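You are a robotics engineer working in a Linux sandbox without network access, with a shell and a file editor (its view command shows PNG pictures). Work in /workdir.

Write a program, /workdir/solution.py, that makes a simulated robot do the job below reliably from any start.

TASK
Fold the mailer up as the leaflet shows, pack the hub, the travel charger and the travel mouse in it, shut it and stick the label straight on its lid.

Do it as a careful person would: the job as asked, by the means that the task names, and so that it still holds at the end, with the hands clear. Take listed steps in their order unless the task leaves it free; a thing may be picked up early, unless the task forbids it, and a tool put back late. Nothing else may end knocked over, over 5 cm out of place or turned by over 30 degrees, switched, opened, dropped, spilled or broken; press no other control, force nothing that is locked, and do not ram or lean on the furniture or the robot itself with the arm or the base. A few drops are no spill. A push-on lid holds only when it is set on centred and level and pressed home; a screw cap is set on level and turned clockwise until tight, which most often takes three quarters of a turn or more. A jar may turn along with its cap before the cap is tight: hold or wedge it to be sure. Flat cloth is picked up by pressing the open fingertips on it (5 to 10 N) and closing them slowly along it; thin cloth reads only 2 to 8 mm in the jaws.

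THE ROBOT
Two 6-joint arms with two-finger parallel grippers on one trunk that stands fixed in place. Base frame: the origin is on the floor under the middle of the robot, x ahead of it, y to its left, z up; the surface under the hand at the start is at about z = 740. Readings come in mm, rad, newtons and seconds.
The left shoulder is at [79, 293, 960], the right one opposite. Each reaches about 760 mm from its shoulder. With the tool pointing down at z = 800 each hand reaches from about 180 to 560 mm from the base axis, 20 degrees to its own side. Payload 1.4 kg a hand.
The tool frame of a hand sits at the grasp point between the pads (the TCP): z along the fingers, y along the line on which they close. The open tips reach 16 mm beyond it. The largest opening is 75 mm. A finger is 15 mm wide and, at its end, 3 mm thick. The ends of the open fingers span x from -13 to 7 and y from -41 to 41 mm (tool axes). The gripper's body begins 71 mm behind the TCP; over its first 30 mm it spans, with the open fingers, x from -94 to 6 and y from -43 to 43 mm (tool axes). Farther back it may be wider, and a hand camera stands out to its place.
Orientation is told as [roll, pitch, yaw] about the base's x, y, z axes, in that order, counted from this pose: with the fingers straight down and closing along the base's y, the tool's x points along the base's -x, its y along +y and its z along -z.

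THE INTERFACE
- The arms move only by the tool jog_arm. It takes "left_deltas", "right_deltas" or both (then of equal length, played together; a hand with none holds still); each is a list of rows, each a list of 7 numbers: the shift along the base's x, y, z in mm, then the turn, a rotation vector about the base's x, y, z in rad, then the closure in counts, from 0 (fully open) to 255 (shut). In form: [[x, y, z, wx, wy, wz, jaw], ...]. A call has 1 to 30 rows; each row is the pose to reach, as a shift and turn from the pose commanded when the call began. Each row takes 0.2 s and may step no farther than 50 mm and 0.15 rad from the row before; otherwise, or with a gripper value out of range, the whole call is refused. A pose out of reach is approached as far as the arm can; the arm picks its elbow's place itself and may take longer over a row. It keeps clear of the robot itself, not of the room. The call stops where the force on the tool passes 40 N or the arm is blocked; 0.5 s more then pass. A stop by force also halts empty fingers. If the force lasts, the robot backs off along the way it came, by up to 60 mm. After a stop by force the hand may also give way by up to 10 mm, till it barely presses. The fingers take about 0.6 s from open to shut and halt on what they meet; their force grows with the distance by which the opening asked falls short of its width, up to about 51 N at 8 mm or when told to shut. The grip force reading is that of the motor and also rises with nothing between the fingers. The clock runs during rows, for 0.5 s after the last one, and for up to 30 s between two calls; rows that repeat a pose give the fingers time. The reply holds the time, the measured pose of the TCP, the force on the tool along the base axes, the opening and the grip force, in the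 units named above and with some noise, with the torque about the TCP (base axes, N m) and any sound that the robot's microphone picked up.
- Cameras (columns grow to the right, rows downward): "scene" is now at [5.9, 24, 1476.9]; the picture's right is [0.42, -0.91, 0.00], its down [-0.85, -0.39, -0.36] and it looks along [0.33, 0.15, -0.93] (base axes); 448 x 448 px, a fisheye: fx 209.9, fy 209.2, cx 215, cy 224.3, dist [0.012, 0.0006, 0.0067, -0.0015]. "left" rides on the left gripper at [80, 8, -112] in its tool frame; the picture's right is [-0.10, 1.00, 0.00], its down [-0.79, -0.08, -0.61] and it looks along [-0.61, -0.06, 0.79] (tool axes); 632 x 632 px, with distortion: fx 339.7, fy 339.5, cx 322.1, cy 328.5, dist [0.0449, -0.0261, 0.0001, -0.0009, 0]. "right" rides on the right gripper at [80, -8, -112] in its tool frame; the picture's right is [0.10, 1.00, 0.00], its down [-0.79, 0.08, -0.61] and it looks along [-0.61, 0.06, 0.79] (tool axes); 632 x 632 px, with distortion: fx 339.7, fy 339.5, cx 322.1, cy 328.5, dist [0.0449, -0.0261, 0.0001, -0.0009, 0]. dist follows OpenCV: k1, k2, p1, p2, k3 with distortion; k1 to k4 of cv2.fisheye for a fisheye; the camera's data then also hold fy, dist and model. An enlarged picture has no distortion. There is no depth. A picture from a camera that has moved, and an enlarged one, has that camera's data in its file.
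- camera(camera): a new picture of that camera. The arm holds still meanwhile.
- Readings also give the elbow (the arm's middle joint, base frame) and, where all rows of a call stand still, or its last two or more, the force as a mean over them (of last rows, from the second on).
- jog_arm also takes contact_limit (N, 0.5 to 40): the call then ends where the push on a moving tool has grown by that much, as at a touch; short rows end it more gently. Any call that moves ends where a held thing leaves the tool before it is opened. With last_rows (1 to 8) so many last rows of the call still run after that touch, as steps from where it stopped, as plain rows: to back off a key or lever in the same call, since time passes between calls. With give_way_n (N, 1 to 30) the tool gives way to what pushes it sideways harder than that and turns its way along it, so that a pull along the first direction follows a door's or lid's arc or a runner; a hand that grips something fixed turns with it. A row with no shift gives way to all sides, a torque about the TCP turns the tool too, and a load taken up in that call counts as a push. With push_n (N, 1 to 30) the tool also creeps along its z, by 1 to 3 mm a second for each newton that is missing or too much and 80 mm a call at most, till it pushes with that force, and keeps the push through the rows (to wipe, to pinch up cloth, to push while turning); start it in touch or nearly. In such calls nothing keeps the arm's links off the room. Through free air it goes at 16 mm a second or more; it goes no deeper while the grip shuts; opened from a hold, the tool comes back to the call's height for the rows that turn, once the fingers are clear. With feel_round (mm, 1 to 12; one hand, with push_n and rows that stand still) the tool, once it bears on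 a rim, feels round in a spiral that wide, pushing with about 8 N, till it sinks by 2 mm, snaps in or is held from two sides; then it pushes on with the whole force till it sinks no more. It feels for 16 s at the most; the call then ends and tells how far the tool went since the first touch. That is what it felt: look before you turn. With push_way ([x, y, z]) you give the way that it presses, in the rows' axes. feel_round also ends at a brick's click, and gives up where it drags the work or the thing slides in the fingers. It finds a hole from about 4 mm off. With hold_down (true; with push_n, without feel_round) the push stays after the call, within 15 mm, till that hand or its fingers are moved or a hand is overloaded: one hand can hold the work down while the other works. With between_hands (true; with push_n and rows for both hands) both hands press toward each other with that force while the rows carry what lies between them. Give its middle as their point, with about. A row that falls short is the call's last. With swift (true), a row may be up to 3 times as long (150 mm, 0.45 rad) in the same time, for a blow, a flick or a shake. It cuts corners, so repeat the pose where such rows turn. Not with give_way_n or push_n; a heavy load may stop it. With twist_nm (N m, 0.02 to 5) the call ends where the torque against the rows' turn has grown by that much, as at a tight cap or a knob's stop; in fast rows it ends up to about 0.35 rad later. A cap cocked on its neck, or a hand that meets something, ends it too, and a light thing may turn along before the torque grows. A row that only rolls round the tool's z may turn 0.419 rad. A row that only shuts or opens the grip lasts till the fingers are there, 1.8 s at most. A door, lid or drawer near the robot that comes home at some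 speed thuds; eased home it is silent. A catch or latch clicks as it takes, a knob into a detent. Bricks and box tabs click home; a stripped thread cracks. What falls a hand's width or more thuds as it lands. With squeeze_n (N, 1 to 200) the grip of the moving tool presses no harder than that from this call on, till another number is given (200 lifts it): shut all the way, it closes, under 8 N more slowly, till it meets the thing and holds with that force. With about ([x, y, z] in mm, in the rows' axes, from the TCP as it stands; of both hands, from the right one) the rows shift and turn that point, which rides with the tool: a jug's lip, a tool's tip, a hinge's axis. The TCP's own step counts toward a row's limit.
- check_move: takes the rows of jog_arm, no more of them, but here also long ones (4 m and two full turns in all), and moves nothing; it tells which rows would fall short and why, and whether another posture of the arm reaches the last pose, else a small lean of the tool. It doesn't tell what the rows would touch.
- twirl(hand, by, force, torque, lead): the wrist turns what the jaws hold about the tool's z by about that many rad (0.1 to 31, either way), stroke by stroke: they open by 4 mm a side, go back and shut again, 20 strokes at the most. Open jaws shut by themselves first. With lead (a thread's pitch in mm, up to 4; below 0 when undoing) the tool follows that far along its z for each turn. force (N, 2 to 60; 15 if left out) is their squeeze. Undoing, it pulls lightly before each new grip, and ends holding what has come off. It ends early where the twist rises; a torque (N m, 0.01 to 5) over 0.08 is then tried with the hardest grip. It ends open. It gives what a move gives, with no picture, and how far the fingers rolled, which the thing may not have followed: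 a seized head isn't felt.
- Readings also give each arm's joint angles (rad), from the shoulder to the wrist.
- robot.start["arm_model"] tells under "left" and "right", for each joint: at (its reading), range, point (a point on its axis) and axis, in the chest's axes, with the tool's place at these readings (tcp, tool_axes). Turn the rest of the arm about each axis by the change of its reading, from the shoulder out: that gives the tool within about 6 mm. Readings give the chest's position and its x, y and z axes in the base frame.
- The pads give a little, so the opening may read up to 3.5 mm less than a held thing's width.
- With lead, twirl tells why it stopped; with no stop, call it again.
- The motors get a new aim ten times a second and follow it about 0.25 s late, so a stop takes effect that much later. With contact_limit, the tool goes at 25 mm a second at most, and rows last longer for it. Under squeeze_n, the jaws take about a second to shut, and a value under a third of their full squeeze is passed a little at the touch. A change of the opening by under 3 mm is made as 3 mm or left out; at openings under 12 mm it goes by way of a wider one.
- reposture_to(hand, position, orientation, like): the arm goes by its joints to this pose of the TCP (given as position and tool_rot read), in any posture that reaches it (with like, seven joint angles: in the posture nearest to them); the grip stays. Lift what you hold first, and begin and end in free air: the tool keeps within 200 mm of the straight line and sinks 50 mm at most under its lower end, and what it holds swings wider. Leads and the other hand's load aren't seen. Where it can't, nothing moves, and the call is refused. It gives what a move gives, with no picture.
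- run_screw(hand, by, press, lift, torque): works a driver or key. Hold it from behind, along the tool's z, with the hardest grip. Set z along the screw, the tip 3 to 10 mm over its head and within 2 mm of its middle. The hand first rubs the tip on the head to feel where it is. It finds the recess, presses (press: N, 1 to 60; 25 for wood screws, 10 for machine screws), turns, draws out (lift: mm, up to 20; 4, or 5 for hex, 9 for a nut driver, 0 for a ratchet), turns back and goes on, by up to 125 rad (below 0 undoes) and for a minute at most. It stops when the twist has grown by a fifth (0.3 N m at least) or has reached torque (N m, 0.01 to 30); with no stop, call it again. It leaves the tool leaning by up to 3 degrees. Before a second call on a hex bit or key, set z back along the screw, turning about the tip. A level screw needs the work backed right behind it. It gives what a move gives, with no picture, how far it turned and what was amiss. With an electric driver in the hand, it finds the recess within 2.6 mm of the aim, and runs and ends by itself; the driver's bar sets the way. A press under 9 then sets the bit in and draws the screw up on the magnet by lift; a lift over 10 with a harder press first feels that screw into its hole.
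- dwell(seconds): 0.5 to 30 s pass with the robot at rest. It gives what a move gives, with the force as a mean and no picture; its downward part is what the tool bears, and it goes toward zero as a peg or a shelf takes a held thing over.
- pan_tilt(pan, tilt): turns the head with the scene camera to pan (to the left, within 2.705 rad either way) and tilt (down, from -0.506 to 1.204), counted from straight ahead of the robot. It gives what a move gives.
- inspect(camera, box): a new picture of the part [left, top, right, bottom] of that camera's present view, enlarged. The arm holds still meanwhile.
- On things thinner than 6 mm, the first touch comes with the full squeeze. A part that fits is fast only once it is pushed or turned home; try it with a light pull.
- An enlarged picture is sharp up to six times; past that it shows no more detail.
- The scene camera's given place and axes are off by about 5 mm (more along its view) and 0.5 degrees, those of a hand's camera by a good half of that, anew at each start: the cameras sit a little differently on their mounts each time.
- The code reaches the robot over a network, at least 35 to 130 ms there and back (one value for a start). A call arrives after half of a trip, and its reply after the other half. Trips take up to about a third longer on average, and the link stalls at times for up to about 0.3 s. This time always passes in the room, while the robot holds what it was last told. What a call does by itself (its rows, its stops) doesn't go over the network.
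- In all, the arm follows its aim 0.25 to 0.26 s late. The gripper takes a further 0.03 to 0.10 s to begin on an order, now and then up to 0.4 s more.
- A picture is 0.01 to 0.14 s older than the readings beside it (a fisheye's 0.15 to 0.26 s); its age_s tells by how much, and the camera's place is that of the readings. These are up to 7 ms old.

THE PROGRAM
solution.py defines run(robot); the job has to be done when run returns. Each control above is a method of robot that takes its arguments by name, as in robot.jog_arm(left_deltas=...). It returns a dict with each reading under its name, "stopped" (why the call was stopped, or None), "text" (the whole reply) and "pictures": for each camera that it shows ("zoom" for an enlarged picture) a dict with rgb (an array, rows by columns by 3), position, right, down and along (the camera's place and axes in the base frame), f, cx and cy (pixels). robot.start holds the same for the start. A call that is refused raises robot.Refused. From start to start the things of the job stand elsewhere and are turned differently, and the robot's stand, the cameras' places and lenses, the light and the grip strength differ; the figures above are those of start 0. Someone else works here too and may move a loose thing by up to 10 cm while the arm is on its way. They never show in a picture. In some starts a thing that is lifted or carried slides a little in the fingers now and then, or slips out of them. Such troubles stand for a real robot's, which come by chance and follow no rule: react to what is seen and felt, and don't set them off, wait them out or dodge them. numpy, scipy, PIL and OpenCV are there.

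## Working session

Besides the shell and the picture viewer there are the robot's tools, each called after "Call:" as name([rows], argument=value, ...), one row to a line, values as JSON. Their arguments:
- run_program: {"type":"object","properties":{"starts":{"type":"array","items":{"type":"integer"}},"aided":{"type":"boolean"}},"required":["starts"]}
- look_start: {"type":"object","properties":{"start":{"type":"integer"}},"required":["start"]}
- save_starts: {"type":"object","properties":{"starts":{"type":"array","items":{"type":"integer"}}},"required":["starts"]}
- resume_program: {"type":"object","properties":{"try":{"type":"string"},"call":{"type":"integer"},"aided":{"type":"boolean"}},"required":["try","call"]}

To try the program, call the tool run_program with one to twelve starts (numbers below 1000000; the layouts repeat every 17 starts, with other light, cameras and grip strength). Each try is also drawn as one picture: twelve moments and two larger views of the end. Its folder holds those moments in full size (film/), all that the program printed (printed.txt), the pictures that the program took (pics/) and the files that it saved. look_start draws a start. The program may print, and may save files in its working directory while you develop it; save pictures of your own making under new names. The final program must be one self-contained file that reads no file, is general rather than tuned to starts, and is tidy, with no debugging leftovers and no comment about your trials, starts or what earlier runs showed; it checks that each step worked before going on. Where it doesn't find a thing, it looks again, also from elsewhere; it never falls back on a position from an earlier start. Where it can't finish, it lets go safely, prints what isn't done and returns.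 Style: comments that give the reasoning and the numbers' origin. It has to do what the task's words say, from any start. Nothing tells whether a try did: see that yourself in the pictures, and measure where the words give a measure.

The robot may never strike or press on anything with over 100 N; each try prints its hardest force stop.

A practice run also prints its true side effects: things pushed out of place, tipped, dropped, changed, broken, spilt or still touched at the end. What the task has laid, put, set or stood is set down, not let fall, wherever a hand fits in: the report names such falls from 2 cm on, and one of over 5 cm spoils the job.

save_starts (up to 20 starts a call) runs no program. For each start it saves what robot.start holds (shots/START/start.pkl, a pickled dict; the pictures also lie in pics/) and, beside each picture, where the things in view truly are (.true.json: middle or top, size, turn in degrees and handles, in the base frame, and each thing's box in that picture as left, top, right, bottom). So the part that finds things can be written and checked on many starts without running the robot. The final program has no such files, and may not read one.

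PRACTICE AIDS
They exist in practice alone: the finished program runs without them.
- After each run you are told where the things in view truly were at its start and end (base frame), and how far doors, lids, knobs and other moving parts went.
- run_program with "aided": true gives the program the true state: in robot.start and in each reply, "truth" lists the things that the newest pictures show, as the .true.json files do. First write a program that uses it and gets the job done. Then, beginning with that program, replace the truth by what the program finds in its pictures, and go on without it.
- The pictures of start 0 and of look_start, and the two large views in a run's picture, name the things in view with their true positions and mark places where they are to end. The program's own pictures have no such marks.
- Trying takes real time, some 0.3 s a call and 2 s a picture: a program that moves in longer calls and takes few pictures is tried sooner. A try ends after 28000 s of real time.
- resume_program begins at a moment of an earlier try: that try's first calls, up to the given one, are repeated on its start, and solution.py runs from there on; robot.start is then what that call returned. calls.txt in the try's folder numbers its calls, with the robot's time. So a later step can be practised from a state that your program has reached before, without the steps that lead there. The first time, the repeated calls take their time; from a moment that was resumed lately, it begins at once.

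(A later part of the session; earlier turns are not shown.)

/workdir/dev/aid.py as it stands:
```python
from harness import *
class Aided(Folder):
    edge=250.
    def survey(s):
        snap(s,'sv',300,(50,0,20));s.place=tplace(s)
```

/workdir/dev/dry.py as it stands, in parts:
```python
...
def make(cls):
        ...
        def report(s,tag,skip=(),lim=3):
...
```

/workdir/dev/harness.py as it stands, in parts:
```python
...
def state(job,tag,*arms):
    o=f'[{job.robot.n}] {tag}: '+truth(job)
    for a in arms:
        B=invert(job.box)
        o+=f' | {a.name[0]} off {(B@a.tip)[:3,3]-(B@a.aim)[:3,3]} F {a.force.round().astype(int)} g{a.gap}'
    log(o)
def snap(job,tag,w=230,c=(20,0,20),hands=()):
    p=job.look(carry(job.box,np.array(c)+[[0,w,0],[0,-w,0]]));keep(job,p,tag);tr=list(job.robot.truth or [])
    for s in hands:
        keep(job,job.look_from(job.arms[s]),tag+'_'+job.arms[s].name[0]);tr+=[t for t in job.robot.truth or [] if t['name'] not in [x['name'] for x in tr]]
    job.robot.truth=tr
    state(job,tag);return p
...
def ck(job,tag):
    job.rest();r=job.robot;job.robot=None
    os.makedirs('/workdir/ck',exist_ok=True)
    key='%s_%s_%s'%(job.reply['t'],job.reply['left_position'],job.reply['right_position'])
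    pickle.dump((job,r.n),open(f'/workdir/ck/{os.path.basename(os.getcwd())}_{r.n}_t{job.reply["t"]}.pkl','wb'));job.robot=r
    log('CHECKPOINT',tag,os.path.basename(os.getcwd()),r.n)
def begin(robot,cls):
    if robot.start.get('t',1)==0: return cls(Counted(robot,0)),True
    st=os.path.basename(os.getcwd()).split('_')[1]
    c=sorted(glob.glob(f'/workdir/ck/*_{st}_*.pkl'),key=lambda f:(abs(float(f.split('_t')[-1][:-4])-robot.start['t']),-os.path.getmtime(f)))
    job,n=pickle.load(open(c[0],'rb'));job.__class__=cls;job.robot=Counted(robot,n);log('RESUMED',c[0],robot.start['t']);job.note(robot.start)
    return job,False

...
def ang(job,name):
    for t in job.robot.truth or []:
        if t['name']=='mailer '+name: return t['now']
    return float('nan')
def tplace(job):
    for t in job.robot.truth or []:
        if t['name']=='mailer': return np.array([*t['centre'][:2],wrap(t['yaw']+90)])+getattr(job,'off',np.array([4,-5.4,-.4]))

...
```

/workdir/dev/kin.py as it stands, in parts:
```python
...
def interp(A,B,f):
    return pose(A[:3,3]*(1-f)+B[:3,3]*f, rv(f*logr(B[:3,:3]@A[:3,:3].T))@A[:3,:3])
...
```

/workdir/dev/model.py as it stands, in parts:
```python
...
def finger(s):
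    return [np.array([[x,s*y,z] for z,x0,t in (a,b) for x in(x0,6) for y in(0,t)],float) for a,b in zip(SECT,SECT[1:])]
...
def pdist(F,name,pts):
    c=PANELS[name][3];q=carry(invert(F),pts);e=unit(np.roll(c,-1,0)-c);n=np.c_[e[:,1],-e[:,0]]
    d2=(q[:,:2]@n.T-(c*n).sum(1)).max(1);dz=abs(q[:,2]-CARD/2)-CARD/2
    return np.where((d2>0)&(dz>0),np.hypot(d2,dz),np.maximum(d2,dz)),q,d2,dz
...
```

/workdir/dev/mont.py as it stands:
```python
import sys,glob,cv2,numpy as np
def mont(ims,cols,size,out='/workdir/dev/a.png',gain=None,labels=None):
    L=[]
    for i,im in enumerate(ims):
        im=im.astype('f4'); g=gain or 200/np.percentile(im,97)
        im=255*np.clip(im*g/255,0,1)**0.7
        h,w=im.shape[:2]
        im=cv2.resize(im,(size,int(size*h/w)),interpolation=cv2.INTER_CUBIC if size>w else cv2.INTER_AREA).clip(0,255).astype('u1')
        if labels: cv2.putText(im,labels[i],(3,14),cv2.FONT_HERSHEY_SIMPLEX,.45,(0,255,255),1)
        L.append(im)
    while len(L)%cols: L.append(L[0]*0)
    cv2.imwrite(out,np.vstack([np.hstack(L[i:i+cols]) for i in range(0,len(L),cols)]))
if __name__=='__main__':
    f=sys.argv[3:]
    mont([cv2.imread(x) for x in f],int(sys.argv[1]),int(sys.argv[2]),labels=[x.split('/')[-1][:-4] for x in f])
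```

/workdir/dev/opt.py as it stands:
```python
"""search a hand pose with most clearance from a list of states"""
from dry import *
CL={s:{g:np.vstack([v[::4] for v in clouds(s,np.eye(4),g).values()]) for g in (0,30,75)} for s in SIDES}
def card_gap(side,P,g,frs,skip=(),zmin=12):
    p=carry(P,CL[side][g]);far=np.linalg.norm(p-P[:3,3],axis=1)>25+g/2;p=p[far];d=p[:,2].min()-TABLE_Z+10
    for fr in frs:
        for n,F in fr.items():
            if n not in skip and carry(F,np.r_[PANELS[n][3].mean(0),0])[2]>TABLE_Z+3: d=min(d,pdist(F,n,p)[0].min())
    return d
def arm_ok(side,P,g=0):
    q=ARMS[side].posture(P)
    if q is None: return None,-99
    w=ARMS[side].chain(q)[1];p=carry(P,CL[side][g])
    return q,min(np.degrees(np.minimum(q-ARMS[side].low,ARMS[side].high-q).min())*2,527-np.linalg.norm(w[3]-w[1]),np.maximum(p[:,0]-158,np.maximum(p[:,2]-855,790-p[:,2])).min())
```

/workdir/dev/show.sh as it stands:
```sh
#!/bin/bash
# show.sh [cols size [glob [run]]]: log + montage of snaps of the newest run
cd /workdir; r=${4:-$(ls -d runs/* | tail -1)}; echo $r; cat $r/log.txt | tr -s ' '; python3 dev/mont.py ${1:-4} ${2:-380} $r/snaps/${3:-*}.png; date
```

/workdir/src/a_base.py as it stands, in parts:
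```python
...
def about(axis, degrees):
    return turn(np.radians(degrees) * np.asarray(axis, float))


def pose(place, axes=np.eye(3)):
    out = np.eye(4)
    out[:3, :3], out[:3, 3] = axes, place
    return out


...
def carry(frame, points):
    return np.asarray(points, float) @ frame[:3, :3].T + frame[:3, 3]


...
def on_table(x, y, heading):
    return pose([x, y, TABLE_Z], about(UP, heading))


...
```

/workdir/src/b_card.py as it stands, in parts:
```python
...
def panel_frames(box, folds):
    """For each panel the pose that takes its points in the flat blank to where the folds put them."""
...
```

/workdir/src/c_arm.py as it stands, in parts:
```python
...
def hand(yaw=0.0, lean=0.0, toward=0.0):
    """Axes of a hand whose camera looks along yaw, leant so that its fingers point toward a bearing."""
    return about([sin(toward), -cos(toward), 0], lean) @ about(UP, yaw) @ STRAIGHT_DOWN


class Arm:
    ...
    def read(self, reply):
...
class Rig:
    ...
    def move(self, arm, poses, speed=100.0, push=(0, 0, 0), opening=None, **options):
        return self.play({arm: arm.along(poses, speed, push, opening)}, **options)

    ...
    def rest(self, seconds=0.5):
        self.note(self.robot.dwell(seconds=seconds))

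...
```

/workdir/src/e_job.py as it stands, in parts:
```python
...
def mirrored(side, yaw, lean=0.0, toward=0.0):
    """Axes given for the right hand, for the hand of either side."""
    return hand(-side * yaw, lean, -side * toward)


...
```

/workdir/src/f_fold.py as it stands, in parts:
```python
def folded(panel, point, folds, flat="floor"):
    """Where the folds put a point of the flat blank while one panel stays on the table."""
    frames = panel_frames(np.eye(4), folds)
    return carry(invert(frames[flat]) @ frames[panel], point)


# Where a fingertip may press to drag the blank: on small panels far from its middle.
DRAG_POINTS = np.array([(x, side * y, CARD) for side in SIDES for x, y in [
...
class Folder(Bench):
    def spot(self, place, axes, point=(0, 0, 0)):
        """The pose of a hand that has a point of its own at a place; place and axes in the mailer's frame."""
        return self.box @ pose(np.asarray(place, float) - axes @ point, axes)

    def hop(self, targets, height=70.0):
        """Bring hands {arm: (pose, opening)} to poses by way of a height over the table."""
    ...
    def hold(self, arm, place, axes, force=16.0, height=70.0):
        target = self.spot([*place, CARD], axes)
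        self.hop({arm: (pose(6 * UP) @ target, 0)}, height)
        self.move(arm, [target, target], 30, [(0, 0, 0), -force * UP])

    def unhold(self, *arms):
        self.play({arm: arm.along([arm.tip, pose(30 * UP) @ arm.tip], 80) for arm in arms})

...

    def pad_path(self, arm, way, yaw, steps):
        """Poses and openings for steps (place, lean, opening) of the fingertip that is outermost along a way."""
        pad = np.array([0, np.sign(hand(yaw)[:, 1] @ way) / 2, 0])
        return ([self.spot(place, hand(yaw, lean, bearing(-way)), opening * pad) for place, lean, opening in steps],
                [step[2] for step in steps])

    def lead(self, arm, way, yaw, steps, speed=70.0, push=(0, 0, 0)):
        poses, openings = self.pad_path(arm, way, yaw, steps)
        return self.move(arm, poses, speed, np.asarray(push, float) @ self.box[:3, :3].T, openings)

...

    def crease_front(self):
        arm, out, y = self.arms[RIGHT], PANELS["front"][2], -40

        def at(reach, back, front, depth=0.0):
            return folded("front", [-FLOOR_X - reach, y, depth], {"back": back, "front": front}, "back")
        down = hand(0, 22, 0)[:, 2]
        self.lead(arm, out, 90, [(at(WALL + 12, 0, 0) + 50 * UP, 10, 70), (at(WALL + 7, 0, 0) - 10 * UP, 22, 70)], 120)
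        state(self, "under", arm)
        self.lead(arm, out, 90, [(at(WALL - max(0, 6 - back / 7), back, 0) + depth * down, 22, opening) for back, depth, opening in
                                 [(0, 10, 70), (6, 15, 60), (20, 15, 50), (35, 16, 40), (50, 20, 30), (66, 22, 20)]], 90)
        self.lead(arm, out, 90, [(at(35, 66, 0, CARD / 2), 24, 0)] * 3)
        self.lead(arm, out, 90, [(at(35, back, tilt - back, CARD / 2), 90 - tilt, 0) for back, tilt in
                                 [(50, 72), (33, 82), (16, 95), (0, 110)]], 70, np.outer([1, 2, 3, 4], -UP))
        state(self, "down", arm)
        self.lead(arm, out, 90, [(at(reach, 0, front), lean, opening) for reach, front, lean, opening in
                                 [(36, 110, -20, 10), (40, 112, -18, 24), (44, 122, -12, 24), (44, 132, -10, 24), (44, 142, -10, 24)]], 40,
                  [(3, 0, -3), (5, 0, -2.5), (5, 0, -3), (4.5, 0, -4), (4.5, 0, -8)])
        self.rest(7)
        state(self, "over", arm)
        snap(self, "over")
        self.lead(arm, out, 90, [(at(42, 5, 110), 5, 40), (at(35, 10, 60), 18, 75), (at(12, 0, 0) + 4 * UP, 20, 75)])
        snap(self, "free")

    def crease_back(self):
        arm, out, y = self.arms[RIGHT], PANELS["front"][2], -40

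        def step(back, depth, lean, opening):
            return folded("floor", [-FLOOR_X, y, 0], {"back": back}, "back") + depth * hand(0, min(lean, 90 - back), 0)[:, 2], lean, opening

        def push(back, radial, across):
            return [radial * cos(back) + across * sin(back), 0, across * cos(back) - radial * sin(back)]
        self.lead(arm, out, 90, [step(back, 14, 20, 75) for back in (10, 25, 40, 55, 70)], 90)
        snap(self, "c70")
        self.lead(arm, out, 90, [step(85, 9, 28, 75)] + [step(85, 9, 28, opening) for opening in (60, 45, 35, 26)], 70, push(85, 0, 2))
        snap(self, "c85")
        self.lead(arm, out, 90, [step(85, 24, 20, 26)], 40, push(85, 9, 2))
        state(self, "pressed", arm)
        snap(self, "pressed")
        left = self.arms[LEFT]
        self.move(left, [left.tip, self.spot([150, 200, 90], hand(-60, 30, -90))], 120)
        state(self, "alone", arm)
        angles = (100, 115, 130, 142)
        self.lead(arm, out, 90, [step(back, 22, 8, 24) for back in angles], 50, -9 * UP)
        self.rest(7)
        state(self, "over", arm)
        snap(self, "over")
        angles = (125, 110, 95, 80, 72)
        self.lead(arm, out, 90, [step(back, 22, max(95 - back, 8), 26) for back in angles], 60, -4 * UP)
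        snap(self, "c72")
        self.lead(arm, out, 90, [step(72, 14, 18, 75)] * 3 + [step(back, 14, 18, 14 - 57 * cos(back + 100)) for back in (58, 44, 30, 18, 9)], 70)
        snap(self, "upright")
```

View /workdir/dev/a.png

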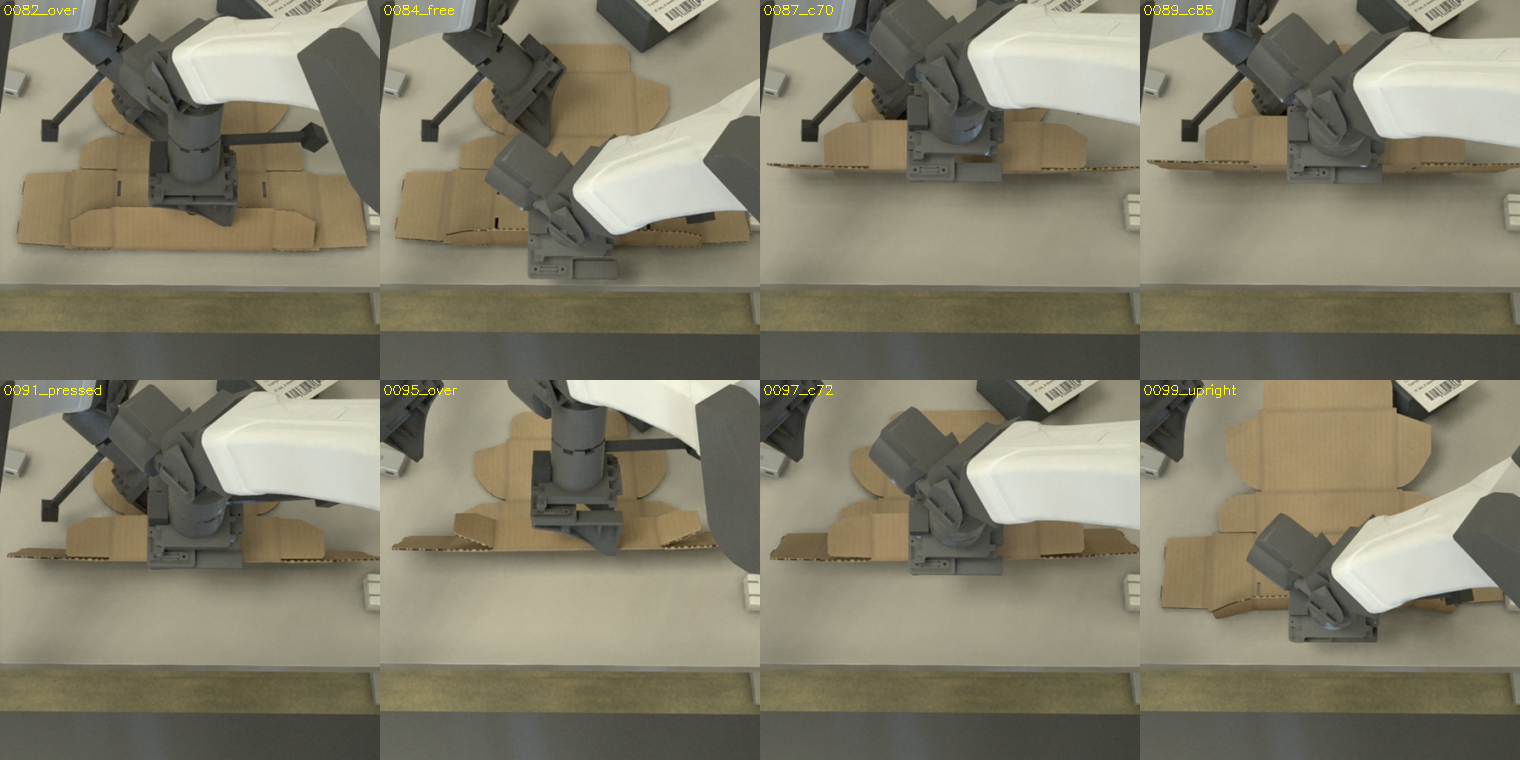

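```bash
cd /workdir
python3 - <<'E'
s=open('src/f_fold.py').read()
s=s.replace('''# Where a fingertip may press''','''def hook(edge, way, tilt, depth, lean, opening):
    """The step that puts the outer fingertip a depth past the edge of a panel which stands at a tilt."""
    slant = min(lean, 90 - tilt)        # the pad bears on the edge, or the tip on the face
    return edge - depth * (way * sin(slant) + UP * cos(slant)), lean, opening


def across(way, tilt, force):
    """A force square to a tilted panel, folding it further."""
    return force * (UP * cos(tilt) - way * sin(tilt))


# Where a fingertip may press''')
s=s[:s.index('    def crease_back')]+'''    def raise_lid(self):
        arm, holder, out, y = self.arms[RIGHT], self.arms[LEFT], PANELS["front"][2], -40
        angles = (10, 25, 40, 55, 68)
        self.lead(arm, out, 90, [hook(folded("floor", [-FLOOR_X, y, 0], {"back": back}, "back"), out, back, 14, 20, 75)
                                 for back in angles], 100, [across(out, back, 1.5) for back in angles])
        self.rest(4)
        state(self, "cranked", arm)

        def wall(back, front, depth=CARD / 2):
            return folded("front", [-FLOOR_X - 35, y, depth], {"back": back, "front": front}, "back")
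        self.lead(arm, out, 90, [hook(folded("floor", [-FLOOR_X, y, 0], {"back": 30}, "back"), out, 30, 10, 15, 75),
                                 (wall(30, 75, -25), -12, 60)], 100)
        self.lead(arm, out, 90, [(wall(30, 74), -14, 0)] * 3)
        state(self, "gripped", arm)
        self.move(holder, [holder.tip, pose(25 * UP) @ holder.tip, self.spot([60, 190, 90], mirrored(LEFT, 60, 25, 90))], 150)
        self.lead(arm, out, 90, [(wall(15, 80), -5, 0), (wall(0, 85), 5, 0)], 70, [(0, 0, 0), -3 * UP])
        self.hold(holder, (10, 195), mirrored(LEFT, 60, 38, 90), 22, 30)
        self.lead(arm, out, 90, [(wall(0, 85, -15), 5, 30), (wall(0, 85, -15) + 60 * UP, 5, 30)], 120)
        snap(self, "lid up")

    def crease_back(self):
        arm, out, y = self.arms[RIGHT], PANELS["back"][2], -40

        def step(back, lid, lean, opening, depth=22):
            return hook(folded("tuck", [273.9, y, 0], {"back": back, "lid": lid, "tuck": lid / 4}), out, back + 1.25 * lid, depth, lean, opening)
        first = step(30, 0, -28, 70)
        self.lead(arm, out, 90, [((60, y, 190), -10, 70), (first[0] + [-5, 0, 70], -28, 70), (first[0] + [8, 0, 0], -28, 70)], 160)
        snap(self, "hooked")
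        self.lead(arm, out, 90, [step(*values) for values in [(38, 2, -26, 70), (50, 8, -20, 60), (65, 14, -14, 45), (80, 16, -14, 35),
                                                                (95, 17, -16, 35)]], 120)
        snap(self, "b95")
        self.lead(arm, out, 90, [step(*values) for values in [(110, 18, -18, 35), (125, 19, -15, 35), (138, 20, -10, 35)]], 100, (-0.5, 0, -1))
        self.rest(7)
        snap(self, "over")
        state(self, "over", arm)
        self.lead(arm, out, 90, [step(*values) for values in [(120, 14, -15, 35), (100, 9, -15, 35), (78, 3, -8, 45), (78, 3, -8, 45, -15)]], 150)
        snap(self, "free")
'''
open('src/f_fold.py','w').write(s)
E
cat > solution.py <<'E'
import sys;sys.path.insert(0,'/workdir/dev')
from aid import *
@safe
def run(robot):
    j,fresh=begin(robot,Aided);L,R=j.arms[LEFT],j.arms[RIGHT]
    j.raise_lid();ck(j,'lid');j.crease_back();ck(j,'back')
E
cat > dev/t9.py <<'E'
from opt import *
D=make(Folder);j=D((356,-32,0));L,R=j.arms[1],j.arms[-1]
j.hold(L,(95,30),hand(-60,45,-110),22)
j.crease_front();j.report('front');j.raise_lid();j.report('raise');j.crease_back();j.report('back')
E
cd dev; python3 t9.py 2>&1 | tail -4
```

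```text
front (89 steps): L/table=-2@11 RPLATE=24@36 R/table=-11@36
raise (60 steps): L/table=-2@0
back (50 steps): L/table=-1@0 Rj4=5@49 RPLATE=19@37
```

Call:
resume_program(try="035_start1", call=85, aided=true)

```text
start 1: the program ran to its end; ended at 194 s after 22 calls; force stops 0; side effects: kit box left inner is still touched; picture: runs/036_start1/film.png
truly, at the start (base frame, mm): mailer middle [419.0, 37.0, 741.0], turned -91.0 degrees; hub middle [558.0, 265.0, 748.0], turned -106.0 degrees; mailer inside top [423.0, 37.0, 743.0], turned -91.0 degrees; travel charger middle [346.0, -248.0, 751.0], turned -26.0 degrees; travel mouse middle [473.0, 427.0, 752.0], turned -119.0 degrees; label middle [657.0, -173.0, 815.0], turned -52.0 degrees; mailer right front ear middle [333.0, -86.0, 741.0], turned to -0.0 degrees (shut 90.0, open 0.0); mailer right wall top middle [416.0, -127.0, 741.0], turned to 0.0 degrees (shut 90.0, open 0.0); mailer right outer wall middle [417.0, -95.0, 741.0], turned to -0.0 degrees (shut 90.0, open 0.0); mailer right inner wall middle [416.0, -158.0, 741.0], turned to 0.0 degrees (shut 90.0, open 0.0); mailer left front ear middle [337.0, 163.0, 741.0], turned to -0.0 degrees (shut 90.0, open 0.0); mailer front wall middle [334.0, 39.0, 741.0], turned to 0.0 degrees (shut 90.0, open 0.0); mailer left outer wall middle [421.0, 169.0, 741.0], turned to -0.0 degrees (shut 90.0, open 0.0); mailer left wall top middle [421.0, 201.0, 741.0], turned to 0.0 degrees (shut 90.0, open 0.0); mailer left inner wall middle [421.0, 232.0, 741.0], turned to 0.0 degrees (shut 90.0, open 0.0); mailer right back ear middle [500.0, -89.0, 741.0], turned to 0.0 degrees (shut 90.0, open 0.0)
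truly, at the end (base frame, mm): mailer middle [352.0, -28.0, 742.0], turned -90.0 degrees; hub middle [558.0, 265.0, 748.0], turned -106.0 degrees; mailer inside top [356.0, -28.0, 743.0], turned -90.0 degrees; travel charger middle [346.0, -286.0, 751.0], turned -2.0 degrees; travel mouse middle [473.0, 427.0, 752.0], turned -119.0 degrees; label middle [657.0, -173.0, 815.0], turned -52.0 degrees; mailer left inner wall middle [352.0, 167.0, 741.0], turned to 0.1 degrees (shut 90.0, open 0.0); mailer left wall top middle [352.0, 136.0, 741.0], turned to -0.1 degrees (shut 90.0, open 0.0); mailer left outer wall middle [352.0, 104.0, 741.0], turned to -0.0 degrees (shut 90.0, open 0.0); mailer left front ear middle [289.0, 97.0, 768.0], turned to -0.9 degrees (shut 90.0, open 0.0); mailer left back ear middle [434.0, 97.0, 752.0], turned to 0.0 degrees (shut 90.0, open 0.0); mailer left lid wing middle [513.0, 85.0, 784.0], turned to 0.2 degrees (shut 90.0, open 0.0); mailer front wall middle [289.0, -28.0, 769.0], turned to 77.2 degrees (shut 90.0, open 0.0); mailer back wall middle [435.0, -28.0, 752.0], turned to 22.5 degrees (shut 90.0, open 0.0); mailer lid middle [513.0, -28.0, 783.0], turned to -1.2 degrees (shut 90.0, open 0.0); mailer right lid wing middle [513.0, -141.0, 784.0], turned to 0.0 degrees (shut 90.0, open 0.0)
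truly, parts that move: mailer right front ear turns from 90 (shut) to 0 (open) degrees: -0 at the start, -0.4 to -0 on the way, -0.4 at the end; mailer right wall top turns from 90 (shut) to 0 (open) degrees: 0 at the start, 0 to 0.9 on the way, 0.9 at the end; mailer right outer wall turns from 90 (shut) to 0 (open) degrees: -0 at the start, -0 to 2.1 on the way, 0.6 at the end; mailer right inner wall turns from 90 (shut) to 0 (open) degrees: 0 at the start, 0 to 0 on the way, 0 at the end; mailer left front ear turns from 90 (shut) to 0 (open) degrees: -0 at the start, -0.9 to -0 on the way, -0.9 at the end; mailer front wall turns from 90 (shut) to 0 (open) degrees: 0 at the start, 0 to 132.4 on the way, 77.2 at the end; mailer left outer wall turns from 90 (shut) to 0 (open) degrees: -0 at the start, -0 to 2.2 on the way, -0 at the end; mailer left wall top turns from 90 (shut) to 0 (open) degrees: 0 at the start, -0.1 to 0 on the way, -0.1 at the end
```

```bash
cd /workdir && dev/show.sh 5 320
```

```text
runs/036_start1
RESUMED /workdir/ck/035_start1_85_t148.2.pkl 148.2
[87] cranked: box 384,-28,792 h0 TILT 64 B=64 F=77 Lo=2 Ro=2 | r off [-6.9 -1.5 -1.4] F [-4 -2 0] g74.9
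[89] gripped: box 360,-28,770 h0 TILT 30 B=30 F=73 Lo=2 Ro=2 | r off [-0.3 -0.8 0.9] F [-3 -2 0] g2.6
[96] lid up: box 352,-28,742 h0 F=77
CHECKPOINT lid 036_start1 97
[99] hooked: box 352,-28,742 h0 B=22 lid=-1
[101] b95: box 352,-28,742 h0 B=22 F=77
[104] over: box 352,-28,742 h0 F=77
[104] over: box 352,-28,742 h0 F=77 | r off [-1. -2.2 -1. ] F [0 0 1] g34.6
[106] free: box 352,-28,742 h0 B=22 F=77 lid=-1
CHECKPOINT back 036_start1 107
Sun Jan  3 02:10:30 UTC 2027
```

View /workdir/dev/a.png

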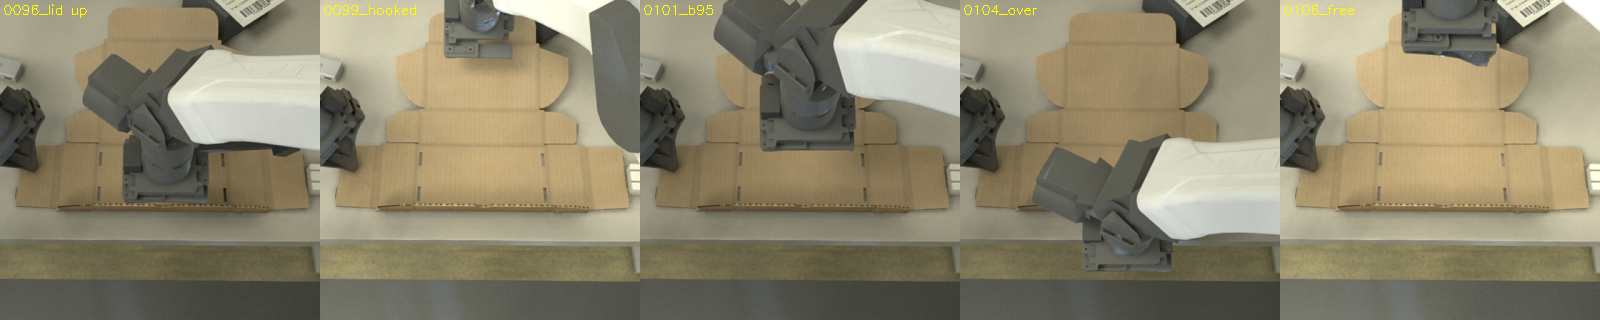

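```bash
cd /workdir && cat > dev/t9.py <<'E'
from opt import *
box=on_table(350,-30,0)
for a in (0,35,70,105,138):
  f={'back':80,'front':82,'lid':4,('back ear',-1):a};fr=panel_frames(box,f);res=[]
  tip=carry(fr['back ear',-1],[56.5+24,-140,-3])
  for yaw in range(-90,151,30):
    for lean,tw in [(0,0)]+[(l,t) for l in (15,30,45) for t in (0,30,60,90,120)]:
        P=pose(tip,hand(yaw,lean,tw));c=card_gap(-1,P,0,[fr],skip=[('back ear',-1)])
        if c<5: continue
        q,m=arm_ok(-1,P)
        if m>10: res.append((round(c),yaw,lean,tw,round(pdist(fr['back ear',-1],('back ear',-1),carry(P,CL[-1][0]))[0].min())))
  print(a,sorted(res)[::-1][:12])
E
cd dev; python3 t9.py | tr -d ' '
```

```text
0[(34,-30,45,90,-1),(34,-60,45,60,-1),(34,-90,45,30,-1),(32,-60,45,30,-1),(31,0,45,120,-1),(31,-30,45,60,-1),(29,-90,30,60,-1),(28,0,45,90,-1),(27,-90,30,90,-1),(26,120,45,60,-1),(26,-30,45,30,-1),(26,-60,30,120,-1)]
35[(41,-60,45,30,-1),(39,-60,45,60,-1),(38,-30,45,60,-1),(35,120,45,60,-1),(34,-30,45,30,-1),(34,-90,30,30,-1),(33,-90,30,0,-1),(32,-90,30,60,-1),(31,-30,45,90,-1),(30,-90,30,90,-1),(29,90,45,60,-1),(29,90,30,30,-1)]
70[(42,-60,45,60,-1),(40,90,45,60,-1),(34,120,30,60,-1),(34,-90,30,60,-1),(34,-90,30,30,-1),(33,-60,30,30,-1),(32,90,30,30,-1),(32,-30,45,60,-1),(32,-60,30,0,-1),(31,-30,45,30,-1),(30,120,15,30,-1),(30,0,45,0,-1)]
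105[(34,120,30,60,-1),(33,0,45,0,-1),(32,-60,45,60,-1),(31,90,45,60,-1),(31,90,30,30,-1),(30,90,15,0,-1),(29,120,15,30,-1),(29,90,30,60,-1),(28,60,30,0,-1),(27,90,15,30,-1),(27,30,45,30,-1),(27,-90,30,60,-1)]
138[(34,90,30,30,-1),(29,90,45,60,0),(28,120,30,60,0),(27,90,30,0,-1),(26,30,45,0,-1),(25,-30,45,0,1),(24,120,15,30,-1),(24,120,15,0,-1),(24,60,45,30,0),(24,0,45,0,-1),(23,-90,45,60,0),(21,120,45,60,1)]
```

```bash
cd /workdir && python3 - <<'E'
s=open('src/f_fold.py').read()
a=s.index('    def pad_path');b=s.index('    def crease_front')
s=s[:a]+'''    def lead(self, arm, way, axes, steps, speed=70.0, push=(0, 0, 0)):
        """Lead the fingertip that is outermost along a way through steps (place, lean against the way, opening)."""
        pad = np.array([0, np.sign(axes[:, 1] @ way) / 2, 0])
        poses = [self.spot(place, about(np.cross(UP, way), lean) @ axes, opening * pad) for place, lean, opening in steps]
        return self.move(arm, poses, speed, np.asarray(push, float) @ self.box[:3, :3].T, [step[2] for step in steps])

    def stroke(self, arm, steps, speed=100.0, push=(0, 0, 0)):
        """Lead the shut fingers' ends through steps (place, axes)."""
        return self.move(arm, [self.spot(*step) for step in steps], speed, np.asarray(push, float) @ self.box[:3, :3].T, 0)

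'''+s[b:]
s=s.replace('out, 90, [','out, hand(90), [')
s=s[:s.index('    def crease_back')]+'''    def crease_back(self):
        arm, out = self.arms[RIGHT], PANELS["back"][2]

        def step(back, lid, inboard=20.0):
            below = np.interp(back + lid, [0, 60, 90, 110], [25, 17, 8, 3])
            return (folded("tuck", [242, inboard - 87.3, -below], {"back": back, "lid": lid}),
                    hand(np.interp(back, [50, 110], [-10, 60]), np.interp(back, [80, 140], [50, 30]), np.interp(back, [20, 70], [68, 90])))
        first = step(14, 0, -22)
        self.stroke(arm, [((0, -130, 150), hand(20, 30, 70)), (first[0] + [-10, -25, 80], first[1]), first, step(14, 0)], 170)
        snap(self, "hooked")
        self.stroke(arm, [step(*angles) for angles in [(30, 3), (45, 8), (60, 12), (75, 15), (90, 16)]], 150)
        snap(self, "b90")
        self.stroke(arm, [step(*angles) for angles in [(107, 17), (124, 18), (139, 18)]], 130, across(out, 140, 1.2))
        self.rest(8)
        snap(self, "over")
        state(self, "over", arm)
        self.stroke(arm, [step(*angles) for angles in [(120, 14), (100, 9), (80, 3), (68, 0), (68, 0, -50)]], 170)
        snap(self, "free")

    def grip_front(self, arm):
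        """Take the front wall near the hand's own end, and press the mailer on the table by it."""
        axes = about([0, 1, 0], -12) @ mirrored(arm.side, 90, 28, 90)
        target = self.spot(folded("front", [-FLOOR_X - 30, arm.side * 78, CARD / 2], {"front": 78}), axes)
        self.hop({arm: (pose(45 * UP) @ target, 36)}, 100)
        self.move(arm, [target] * 4, 80, opening=[36, 0, 0, 0])
        self.move(arm, [target], 80, -10 * UP)
        state(self, "front gripped", arm)

    def fold_ear(self, arm, wall):
        side, sign = arm.side, PANELS[wall][2][0]
        ear, axes = (wall + " ear", side), mirrored(side, -70, 33, 60)

        def step(angle, reach=40.0):
            return folded(ear, [sign * (FLOOR_X + 20), side * (EAR_Y + reach), -4], {wall: 82, ear: angle}), axes
        first = step(-35, 45)[0]
        outside = first + [0, side * 35, 0]
        self.stroke(arm, [(outside + 70 * UP, axes), (outside + 5 * UP, axes), (first, axes)], 170)
        angles = np.array([0, 30, 60, 90, 115, 142])
        self.stroke(arm, [step(angle) for angle in angles], 70, 1.8 * np.c_[-sign * cos(angles), -side * sin(angles), 0 * angles])
        self.rest(6)
        snap(self, "ear over")
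        state(self, "ear over", arm)
        self.stroke(arm, [step(100), step(55), (step(55)[0] + [0, side * 30, 70], axes)], 150)
        snap(self, "ear")
'''
open('src/f_fold.py','w').write(s)
E
cat > solution.py <<'E'
import sys;sys.path.insert(0,'/workdir/dev')
from aid import *
@safe
def run(robot):
    j,fresh=begin(robot,Aided);L,R=j.arms[LEFT],j.arms[RIGHT]
    j.crease_back();ck(j,'back')
    if ang(j,'back wall')>65:
        j.unhold(L);j.grip_front(L);ck(j,'grip');j.fold_ear(R,'back');j.fold_ear(R,'front');ck(j,'ears')
E
cat > dev/t9.py <<'E'
from opt import *
D=make(Folder);j=D((356,-32,0),dict(front=78));L,R=j.arms[1],j.arms[-1]
j.hold(L,(10, 195), mirrored(LEFT, 60, 38, 90), 22)
j.crease_back();j.report('back');j.folds.update(back=78,lid=4);j.unhold(L);j.grip_front(L);j.report('grip')
j.fold_ear(R,'back');j.report('be');j.folds['back ear',-1]=80;j.fold_ear(R,'front');j.report('fe')
E
cd dev; python3 t9.py 2>&1 | tail -4
```

```text
back (72 steps): L/table=-1@10
grip (27 steps): L/table=-1@0
be (30 steps): L/front=-25@0 L/LFear=2@0 R/RBear=-17@13
fe (26 steps): L/front=-25@0 L/LFear=2@0 Rj3=9@7 RPLATE=26@7 R/RFear=-17@10
```

Call:
resume_program(try="036_start1", call=97, aided=true)

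```text
start 1: the program ran to its end; ended at 197 s after 10 calls; force stops 0; side effects: kit box left inner is still touched; picture: runs/037_start1/film.png
truly, at the start (base frame, mm): mailer middle [419.0, 37.0, 741.0], turned -91.0 degrees; hub middle [558.0, 265.0, 748.0], turned -106.0 degrees; mailer inside top [423.0, 37.0, 743.0], turned -91.0 degrees; travel charger middle [346.0, -248.0, 751.0], turned -26.0 degrees; travel mouse middle [473.0, 427.0, 752.0], turned -119.0 degrees; label middle [657.0, -173.0, 815.0], turned -52.0 degrees; mailer right front ear middle [333.0, -86.0, 741.0], turned to -0.0 degrees (shut 90.0, open 0.0); mailer right wall top middle [416.0, -127.0, 741.0], turned to 0.0 degrees (shut 90.0, open 0.0); mailer right outer wall middle [417.0, -95.0, 741.0], turned to -0.0 degrees (shut 90.0, open 0.0); mailer right inner wall middle [416.0, -158.0, 741.0], turned to 0.0 degrees (shut 90.0, open 0.0); mailer left front ear middle [337.0, 163.0, 741.0], turned to -0.0 degrees (shut 90.0, open 0.0); mailer front wall middle [334.0, 39.0, 741.0], turned to 0.0 degrees (shut 90.0, open 0.0); mailer left outer wall middle [421.0, 169.0, 741.0], turned to -0.0 degrees (shut 90.0, open 0.0); mailer left wall top middle [421.0, 201.0, 741.0], turned to 0.0 degrees (shut 90.0, open 0.0); mailer left inner wall middle [421.0, 232.0, 741.0], turned to 0.0 degrees (shut 90.0, open 0.0); mailer right back ear middle [500.0, -89.0, 741.0], turned to 0.0 degrees (shut 90.0, open 0.0)
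truly, at the end (base frame, mm): mailer middle [352.0, -28.0, 742.0], turned -90.0 degrees; hub middle [558.0, 265.0, 748.0], turned -106.0 degrees; mailer inside top [356.0, -28.0, 743.0], turned -90.0 degrees; travel charger middle [346.0, -286.0, 751.0], turned -2.0 degrees; travel mouse middle [473.0, 427.0, 752.0], turned -119.0 degrees; label middle [657.0, -165.0, 815.0], turned -57.0 degrees; mailer left inner wall middle [352.0, 167.0, 741.0], turned to 0.2 degrees (shut 90.0, open 0.0); mailer left wall top middle [352.0, 136.0, 741.0], turned to -0.2 degrees (shut 90.0, open 0.0); mailer left outer wall middle [352.0, 104.0, 742.0], turned to 0.0 degrees (shut 90.0, open 0.0); mailer left back ear middle [414.0, 97.0, 768.0], turned to -1.0 degrees (shut 90.0, open 0.0); mailer right lid wing middle [420.0, -141.0, 854.0], turned to 0.0 degrees (shut 90.0, open 0.0); mailer left front ear middle [289.0, 97.0, 768.0], turned to -0.9 degrees (shut 90.0, open 0.0); mailer left lid wing middle [420.0, 85.0, 854.0], turned to 0.2 degrees (shut 90.0, open 0.0); mailer tuck flap middle [422.0, -28.0, 932.0], turned to 1.1 degrees (shut 90.0, open 0.0); mailer right back ear middle [413.0, -153.0, 768.0], turned to -1.0 degrees (shut 90.0, open 0.0); mailer lid middle [420.0, -28.0, 853.0], turned to 7.6 degrees (shut 90.0, open 0.0)
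truly, parts that move: mailer right front ear turns from 90 (shut) to 0 (open) degrees: -0 at the start, -0.4 to -0 on the way, -0.4 at the end; mailer right wall top turns from 90 (shut) to 0 (open) degrees: 0 at the start, 0 to 0.9 on the way, 0.9 at the end; mailer right outer wall turns from 90 (shut) to 0 (open) degrees: -0 at the start, -0 to 2.1 on the way, 0.6 at the end; mailer right inner wall turns from 90 (shut) to 0 (open) degrees: 0 at the start, 0 to 0 on the way, 0 at the end; mailer left front ear turns from 90 (shut) to 0 (open) degrees: -0 at the start, -0.9 to -0 on the way, -0.9 at the end; mailer front wall turns from 90 (shut) to 0 (open) degrees: 0 at the start, 0 to 85 on the way, 77.2 at the end; mailer left outer wall turns from 90 (shut) to 0 (open) degrees: -0 at the start, -0 to 2.2 on the way, 0 at the end; mailer left wall top turns from 90 (shut) to 0 (open) degrees: 0 at the start, -0.2 to 0 on the way, -0.2 at the end
```

```bash
cd /workdir && dev/show.sh 4 380
```

```text
runs/037_start1
RESUMED /workdir/ck/036_start1_97_t171.8.pkl 171.8
[99] hooked: box 352,-28,742 h0
[101] b90: box 352,-28,743 h0 TILT 1 lid=8
[104] over: box 352,-28,741 h0 LBe=-5 lid=19 tuck=1
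[104] over: box 352,-28,741 h0 LBe=-5 lid=19 tuck=1 | r off [ 4.2 0.5 -0.6] F [1 0 2] g0.0
[106] free: box 352,-28,742 h0 LBe=-1 RBe=-1 lid=8 tuck=1
CHECKPOINT back 037_start1 107
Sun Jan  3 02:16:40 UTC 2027
```

View /workdir/dev/a.png

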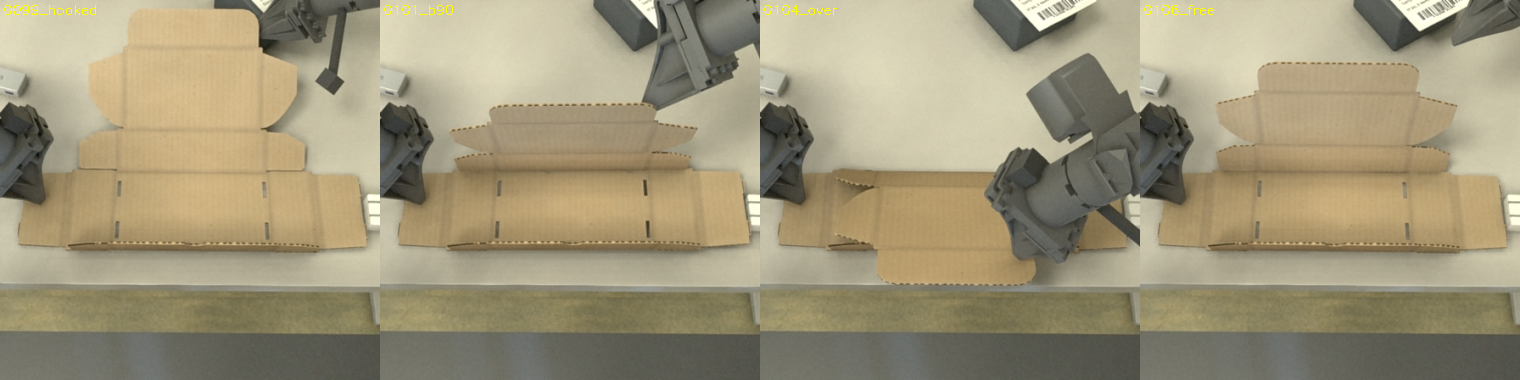

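```bash
cd /workdir
cat > solution.py <<'E'
import sys;sys.path.insert(0,'/workdir/dev')
from aid import *
@safe
def run(robot):
    j,fresh=begin(robot,Aided);L,R=j.arms[LEFT],j.arms[RIGHT]
    j.unhold(L);j.grip_front(L);ck(j,'grip');j.fold_ear(R,'back');j.fold_ear(R,'front');ck(j,'ears')
E
```

```text
(no output)
```

Call:
resume_program(try="037_start1", call=107, aided=true)

```text
start 1: the program ran to its end; ended at 239 s after 19 calls; force stops 0; side effects: kit box front is still touched; picture: runs/038_start1/film.png
truly, at the start (base frame, mm): mailer middle [419.0, 37.0, 741.0], turned -91.0 degrees; hub middle [558.0, 265.0, 748.0], turned -106.0 degrees; mailer inside top [423.0, 37.0, 743.0], turned -91.0 degrees; travel charger middle [346.0, -248.0, 751.0], turned -26.0 degrees; travel mouse middle [473.0, 427.0, 752.0], turned -119.0 degrees; label middle [657.0, -173.0, 815.0], turned -52.0 degrees; mailer right front ear middle [333.0, -86.0, 741.0], turned to -0.0 degrees (shut 90.0, open 0.0); mailer right wall top middle [416.0, -127.0, 741.0], turned to 0.0 degrees (shut 90.0, open 0.0); mailer right outer wall middle [417.0, -95.0, 741.0], turned to -0.0 degrees (shut 90.0, open 0.0); mailer right inner wall middle [416.0, -158.0, 741.0], turned to 0.0 degrees (shut 90.0, open 0.0); mailer left front ear middle [337.0, 163.0, 741.0], turned to -0.0 degrees (shut 90.0, open 0.0); mailer front wall middle [334.0, 39.0, 741.0], turned to 0.0 degrees (shut 90.0, open 0.0); mailer left outer wall middle [421.0, 169.0, 741.0], turned to -0.0 degrees (shut 90.0, open 0.0); mailer left wall top middle [421.0, 201.0, 741.0], turned to 0.0 degrees (shut 90.0, open 0.0); mailer left inner wall middle [421.0, 232.0, 741.0], turned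 to 0.0 degrees (shut 90.0, open 0.0); mailer right back ear middle [500.0, -89.0, 741.0], turned to 0.0 degrees (shut 90.0, open 0.0)
truly, at the end (base frame, mm): mailer middle [356.0, -27.0, 742.0], turned -89.0 degrees; hub middle [558.0, 265.0, 748.0], turned -106.0 degrees; mailer inside top [360.0, -27.0, 743.0], turned -89.0 degrees; travel charger middle [346.0, -286.0, 751.0], turned -2.0 degrees; label middle [657.0, -165.0, 815.0], turned -57.0 degrees; mailer left front ear middle [290.0, 96.0, 768.0], turned to -0.9 degrees (shut 90.0, open 0.0); mailer front wall middle [293.0, -29.0, 769.0], turned to 77.2 degrees (shut 90.0, open 0.0); mailer left outer wall middle [353.0, 105.0, 742.0], turned to 0.5 degrees (shut 90.0, open 0.0); mailer right front ear middle [320.0, -128.0, 774.0], turned to 91.0 degrees (shut 90.0, open 0.0); mailer left wall top middle [352.0, 136.0, 742.0], turned to -0.2 degrees (shut 90.0, open 0.0); mailer right wall top middle [360.0, -191.0, 742.0], turned to 0.9 degrees (shut 90.0, open 0.0); mailer right inner wall middle [361.0, -223.0, 742.0], turned to 1.0 degrees (shut 90.0, open 0.0); mailer right outer wall middle [359.0, -159.0, 742.0], turned to 0.0 degrees (shut 90.0, open 0.0); mailer right back ear middle [400.0, -131.0, 775.0], turned to 80.3 degrees (shut 90.0, open 0.0); mailer left inner wall middle [352.0, 168.0, 742.0], turned to 0.2 degrees (shut 90.0, open 0.0); mailer right lid wing middle [441.0, -138.0, 851.0], turned to 0.0 degrees (shut 90.0, open 0.0)
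truly, parts that move: mailer right front ear turns from 90 (shut) to 0 (open) degrees: -0 at the start, -0.4 to 154.8 on the way, 91 at the end; mailer right wall top turns from 90 (shut) to 0 (open) degrees: 0 at the start, 0 to 0.9 on the way, 0.9 at the end; mailer right outer wall turns from 90 (shut) to 0 (open) degrees: -0 at the start, -0 to 0.6 on the way, 0 at the end; mailer right inner wall turns from 90 (shut) to 0 (open) degrees: 0 at the start, 0 to 1 on the way, 1 at the end; mailer left front ear turns from 90 (shut) to 0 (open) degrees: -0 at the start, -0.9 to -0 on the way, -0.9 at the end; mailer front wall turns from 90 (shut) to 0 (open) degrees: 0 at the start, 0 to 77.6 on the way, 77.2 at the end; mailer left outer wall turns from 90 (shut) to 0 (open) degrees: -0 at the start, -0 to 0.7 on the way, 0.5 at the end; mailer left wall top turns from 90 (shut) to 0 (open) degrees: 0 at the start, -0.2 to 0 on the way, -0.2 at the end
```

```bash
cd /workdir && dev/show.sh 4 380
```

```text
runs/038_start1
RESUMED /workdir/ck/037_start1_107_t197.3.pkl 197.3
[112] front gripped: box 353,-28,742 h0 B=80 F=78 LBe=-1 tuck=1 | l off [ 0.1 1.2 -2. ] F [-4 3 22] g2.6
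CHECKPOINT grip 038_start1 113
[117] ear over: box 354,-28,742 h0 B=73 F=78 RBe=137
[117] ear over: box 354,-28,742 h0 B=73 F=78 RBe=137 | r off [2.1 0.7 3. ] F [ 0 -1 1] g0.0
[119] ear: box 354,-28,742 h0 F=78 RBe=80 Ri=1
[123] ear over: box 356,-27,742 h1 F=77 RBe=80 RFe=155 Ri=1
[123] ear over: box 356,-27,742 h1 F=77 RBe=80 RFe=155 Ri=1 | r off [-2.5 -0.7 -0.1] F [ 1 -1 0] g0.0
[125] ear: box 356,-27,742 h1 F=77 RBe=80 RFe=91 Ri=1
CHECKPOINT ears 038_start1 126
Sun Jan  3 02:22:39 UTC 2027
```

View /workdir/dev/a.png

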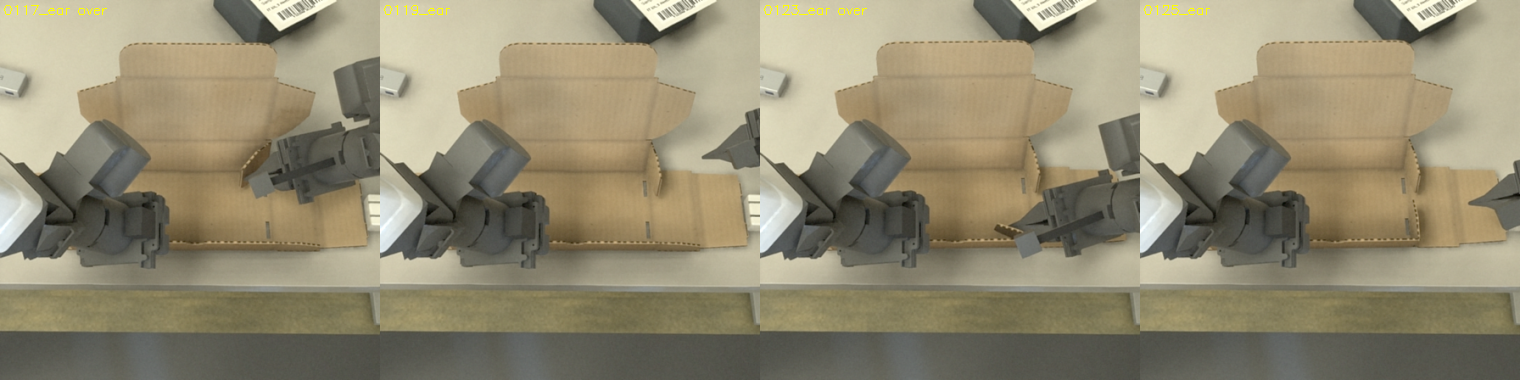

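```bash
cd /workdir && cat >> src/f_fold.py <<'E'

    def raise_side(self, arm):
        side, holder = arm.side, self.arms[-arm.side]
        out, held = PANELS["outer", side][2], holder.aim

        def step(outer, opening):
            give = min(outer / 3, 10)
            folds = {("outer", side): outer, ("rim", side): give, ("inner", side): give}
            return hook(folded(("inner", side), [-15, side * 222.2, 0], folds), out, outer + 2 * give, 16, 28, opening)
        self.move(holder, [pose(held[:3, 3] + 18 * UP, about(self.box[:3, 0], side * 5) @ held[:3, :3])], 60)
        self.lead(arm, out, hand(), [((-15, side * 234, 80), 20, 60), ((-15, side * 232, 4), 25, 60), ((-15, side * 212, 5), 28, 60)], 140)
        snap(self, "under")
        self.lead(arm, out, hand(), [step(20, 55)], 80)
        self.move(holder, [held, held], 60, [(0, 0, 0), -10 * UP])
        snap(self, "propped")
        self.lead(arm, out, hand(0, 25), [step(35, 50), step(50, 40), step(65, 30), step(80, 30)], 100)
        snap(self, "raised")

    def roll_side(self, arm):
        side, axes = arm.side, hand(0, 25)
        out = PANELS["outer", side][2]

        def face(tilt, off=0.0):
            folds = {("outer", side): 90, ("rim", side): min(0.7 * (tilt - 90), 95)}
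            folds["inner", side] = tilt - sum(folds.values())
            return folded(("inner", side), [-5, side * 207, -off], folds)
        tilts = (120, 140, 160, 180, 195, 195)
        self.lead(arm, out, axes, [(face(tilt), 20, opening) for tilt, opening in zip(tilts, (30, 30, 30, 20, 0, 0))], 70,
                  [across(out, tilt, 2.5) for tilt in tilts])
        state(self, "flat", arm)
        snap(self, "flat", hands=[side])
        tilts = (195, 195, 210, 225, 240)
        self.lead(arm, -out, axes, [(face(tilt), -lean, (107 - face(tilt) @ out) / cos(lean)) for tilt, lean in zip(tilts, (20, 20, 12, 5, 0))], 50,
                  [(0, 0, 2.5 * cos(tilt)) for tilt in tilts])
        state(self, "240", arm)
        snap(self, "240", hands=[side])
        self.lead(arm, -out, axes, [((-5, side * (105 - opening), 20), 0, opening) for opening in (22, 14, 6, 6, 6)], 50)
        state(self, "squeezed", arm)
        snap(self, "squeezed", hands=[side])
        self.move(arm, [arm.aim, arm.aim, pose(60 * UP) @ arm.aim], opening=30)
        snap(self, "rolled", hands=[side])
E
cat > solution.py <<'E'
import sys;sys.path.insert(0,'/workdir/dev')
from aid import *
@safe
def run(robot):
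    j,fresh=begin(robot,Aided);L,R=j.arms[LEFT],j.arms[RIGHT];j.place=tplace(j) if tplace(j) is not None else j.place
    j.raise_side(R);ck(j,'raised');j.roll_side(R);ck(j,'rolled')
E
cat > dev/t9.py <<'E'
from opt import *
D=make(Folder);j=D((356,-32,0),dict(front=78,back=78,lid=8));L,R=j.arms[1],j.arms[-1]
j.grip_front(L);j.report('grip')
j.folds['back ear',-1]=80;j.folds['front ear',-1]=80;j.raise_side(R);j.report('a');j.roll_side(R);j.report('b')
E
cd dev; python3 t9.py 2>&1 | tail -4
```

```text
grip (22 steps): 
a (31 steps): L/front=-25@15 L/LFear=1@15 R/table=3@9
b (34 steps): L/front=-25@0 L/LFear=1@0 R/RFear=-10@24
```

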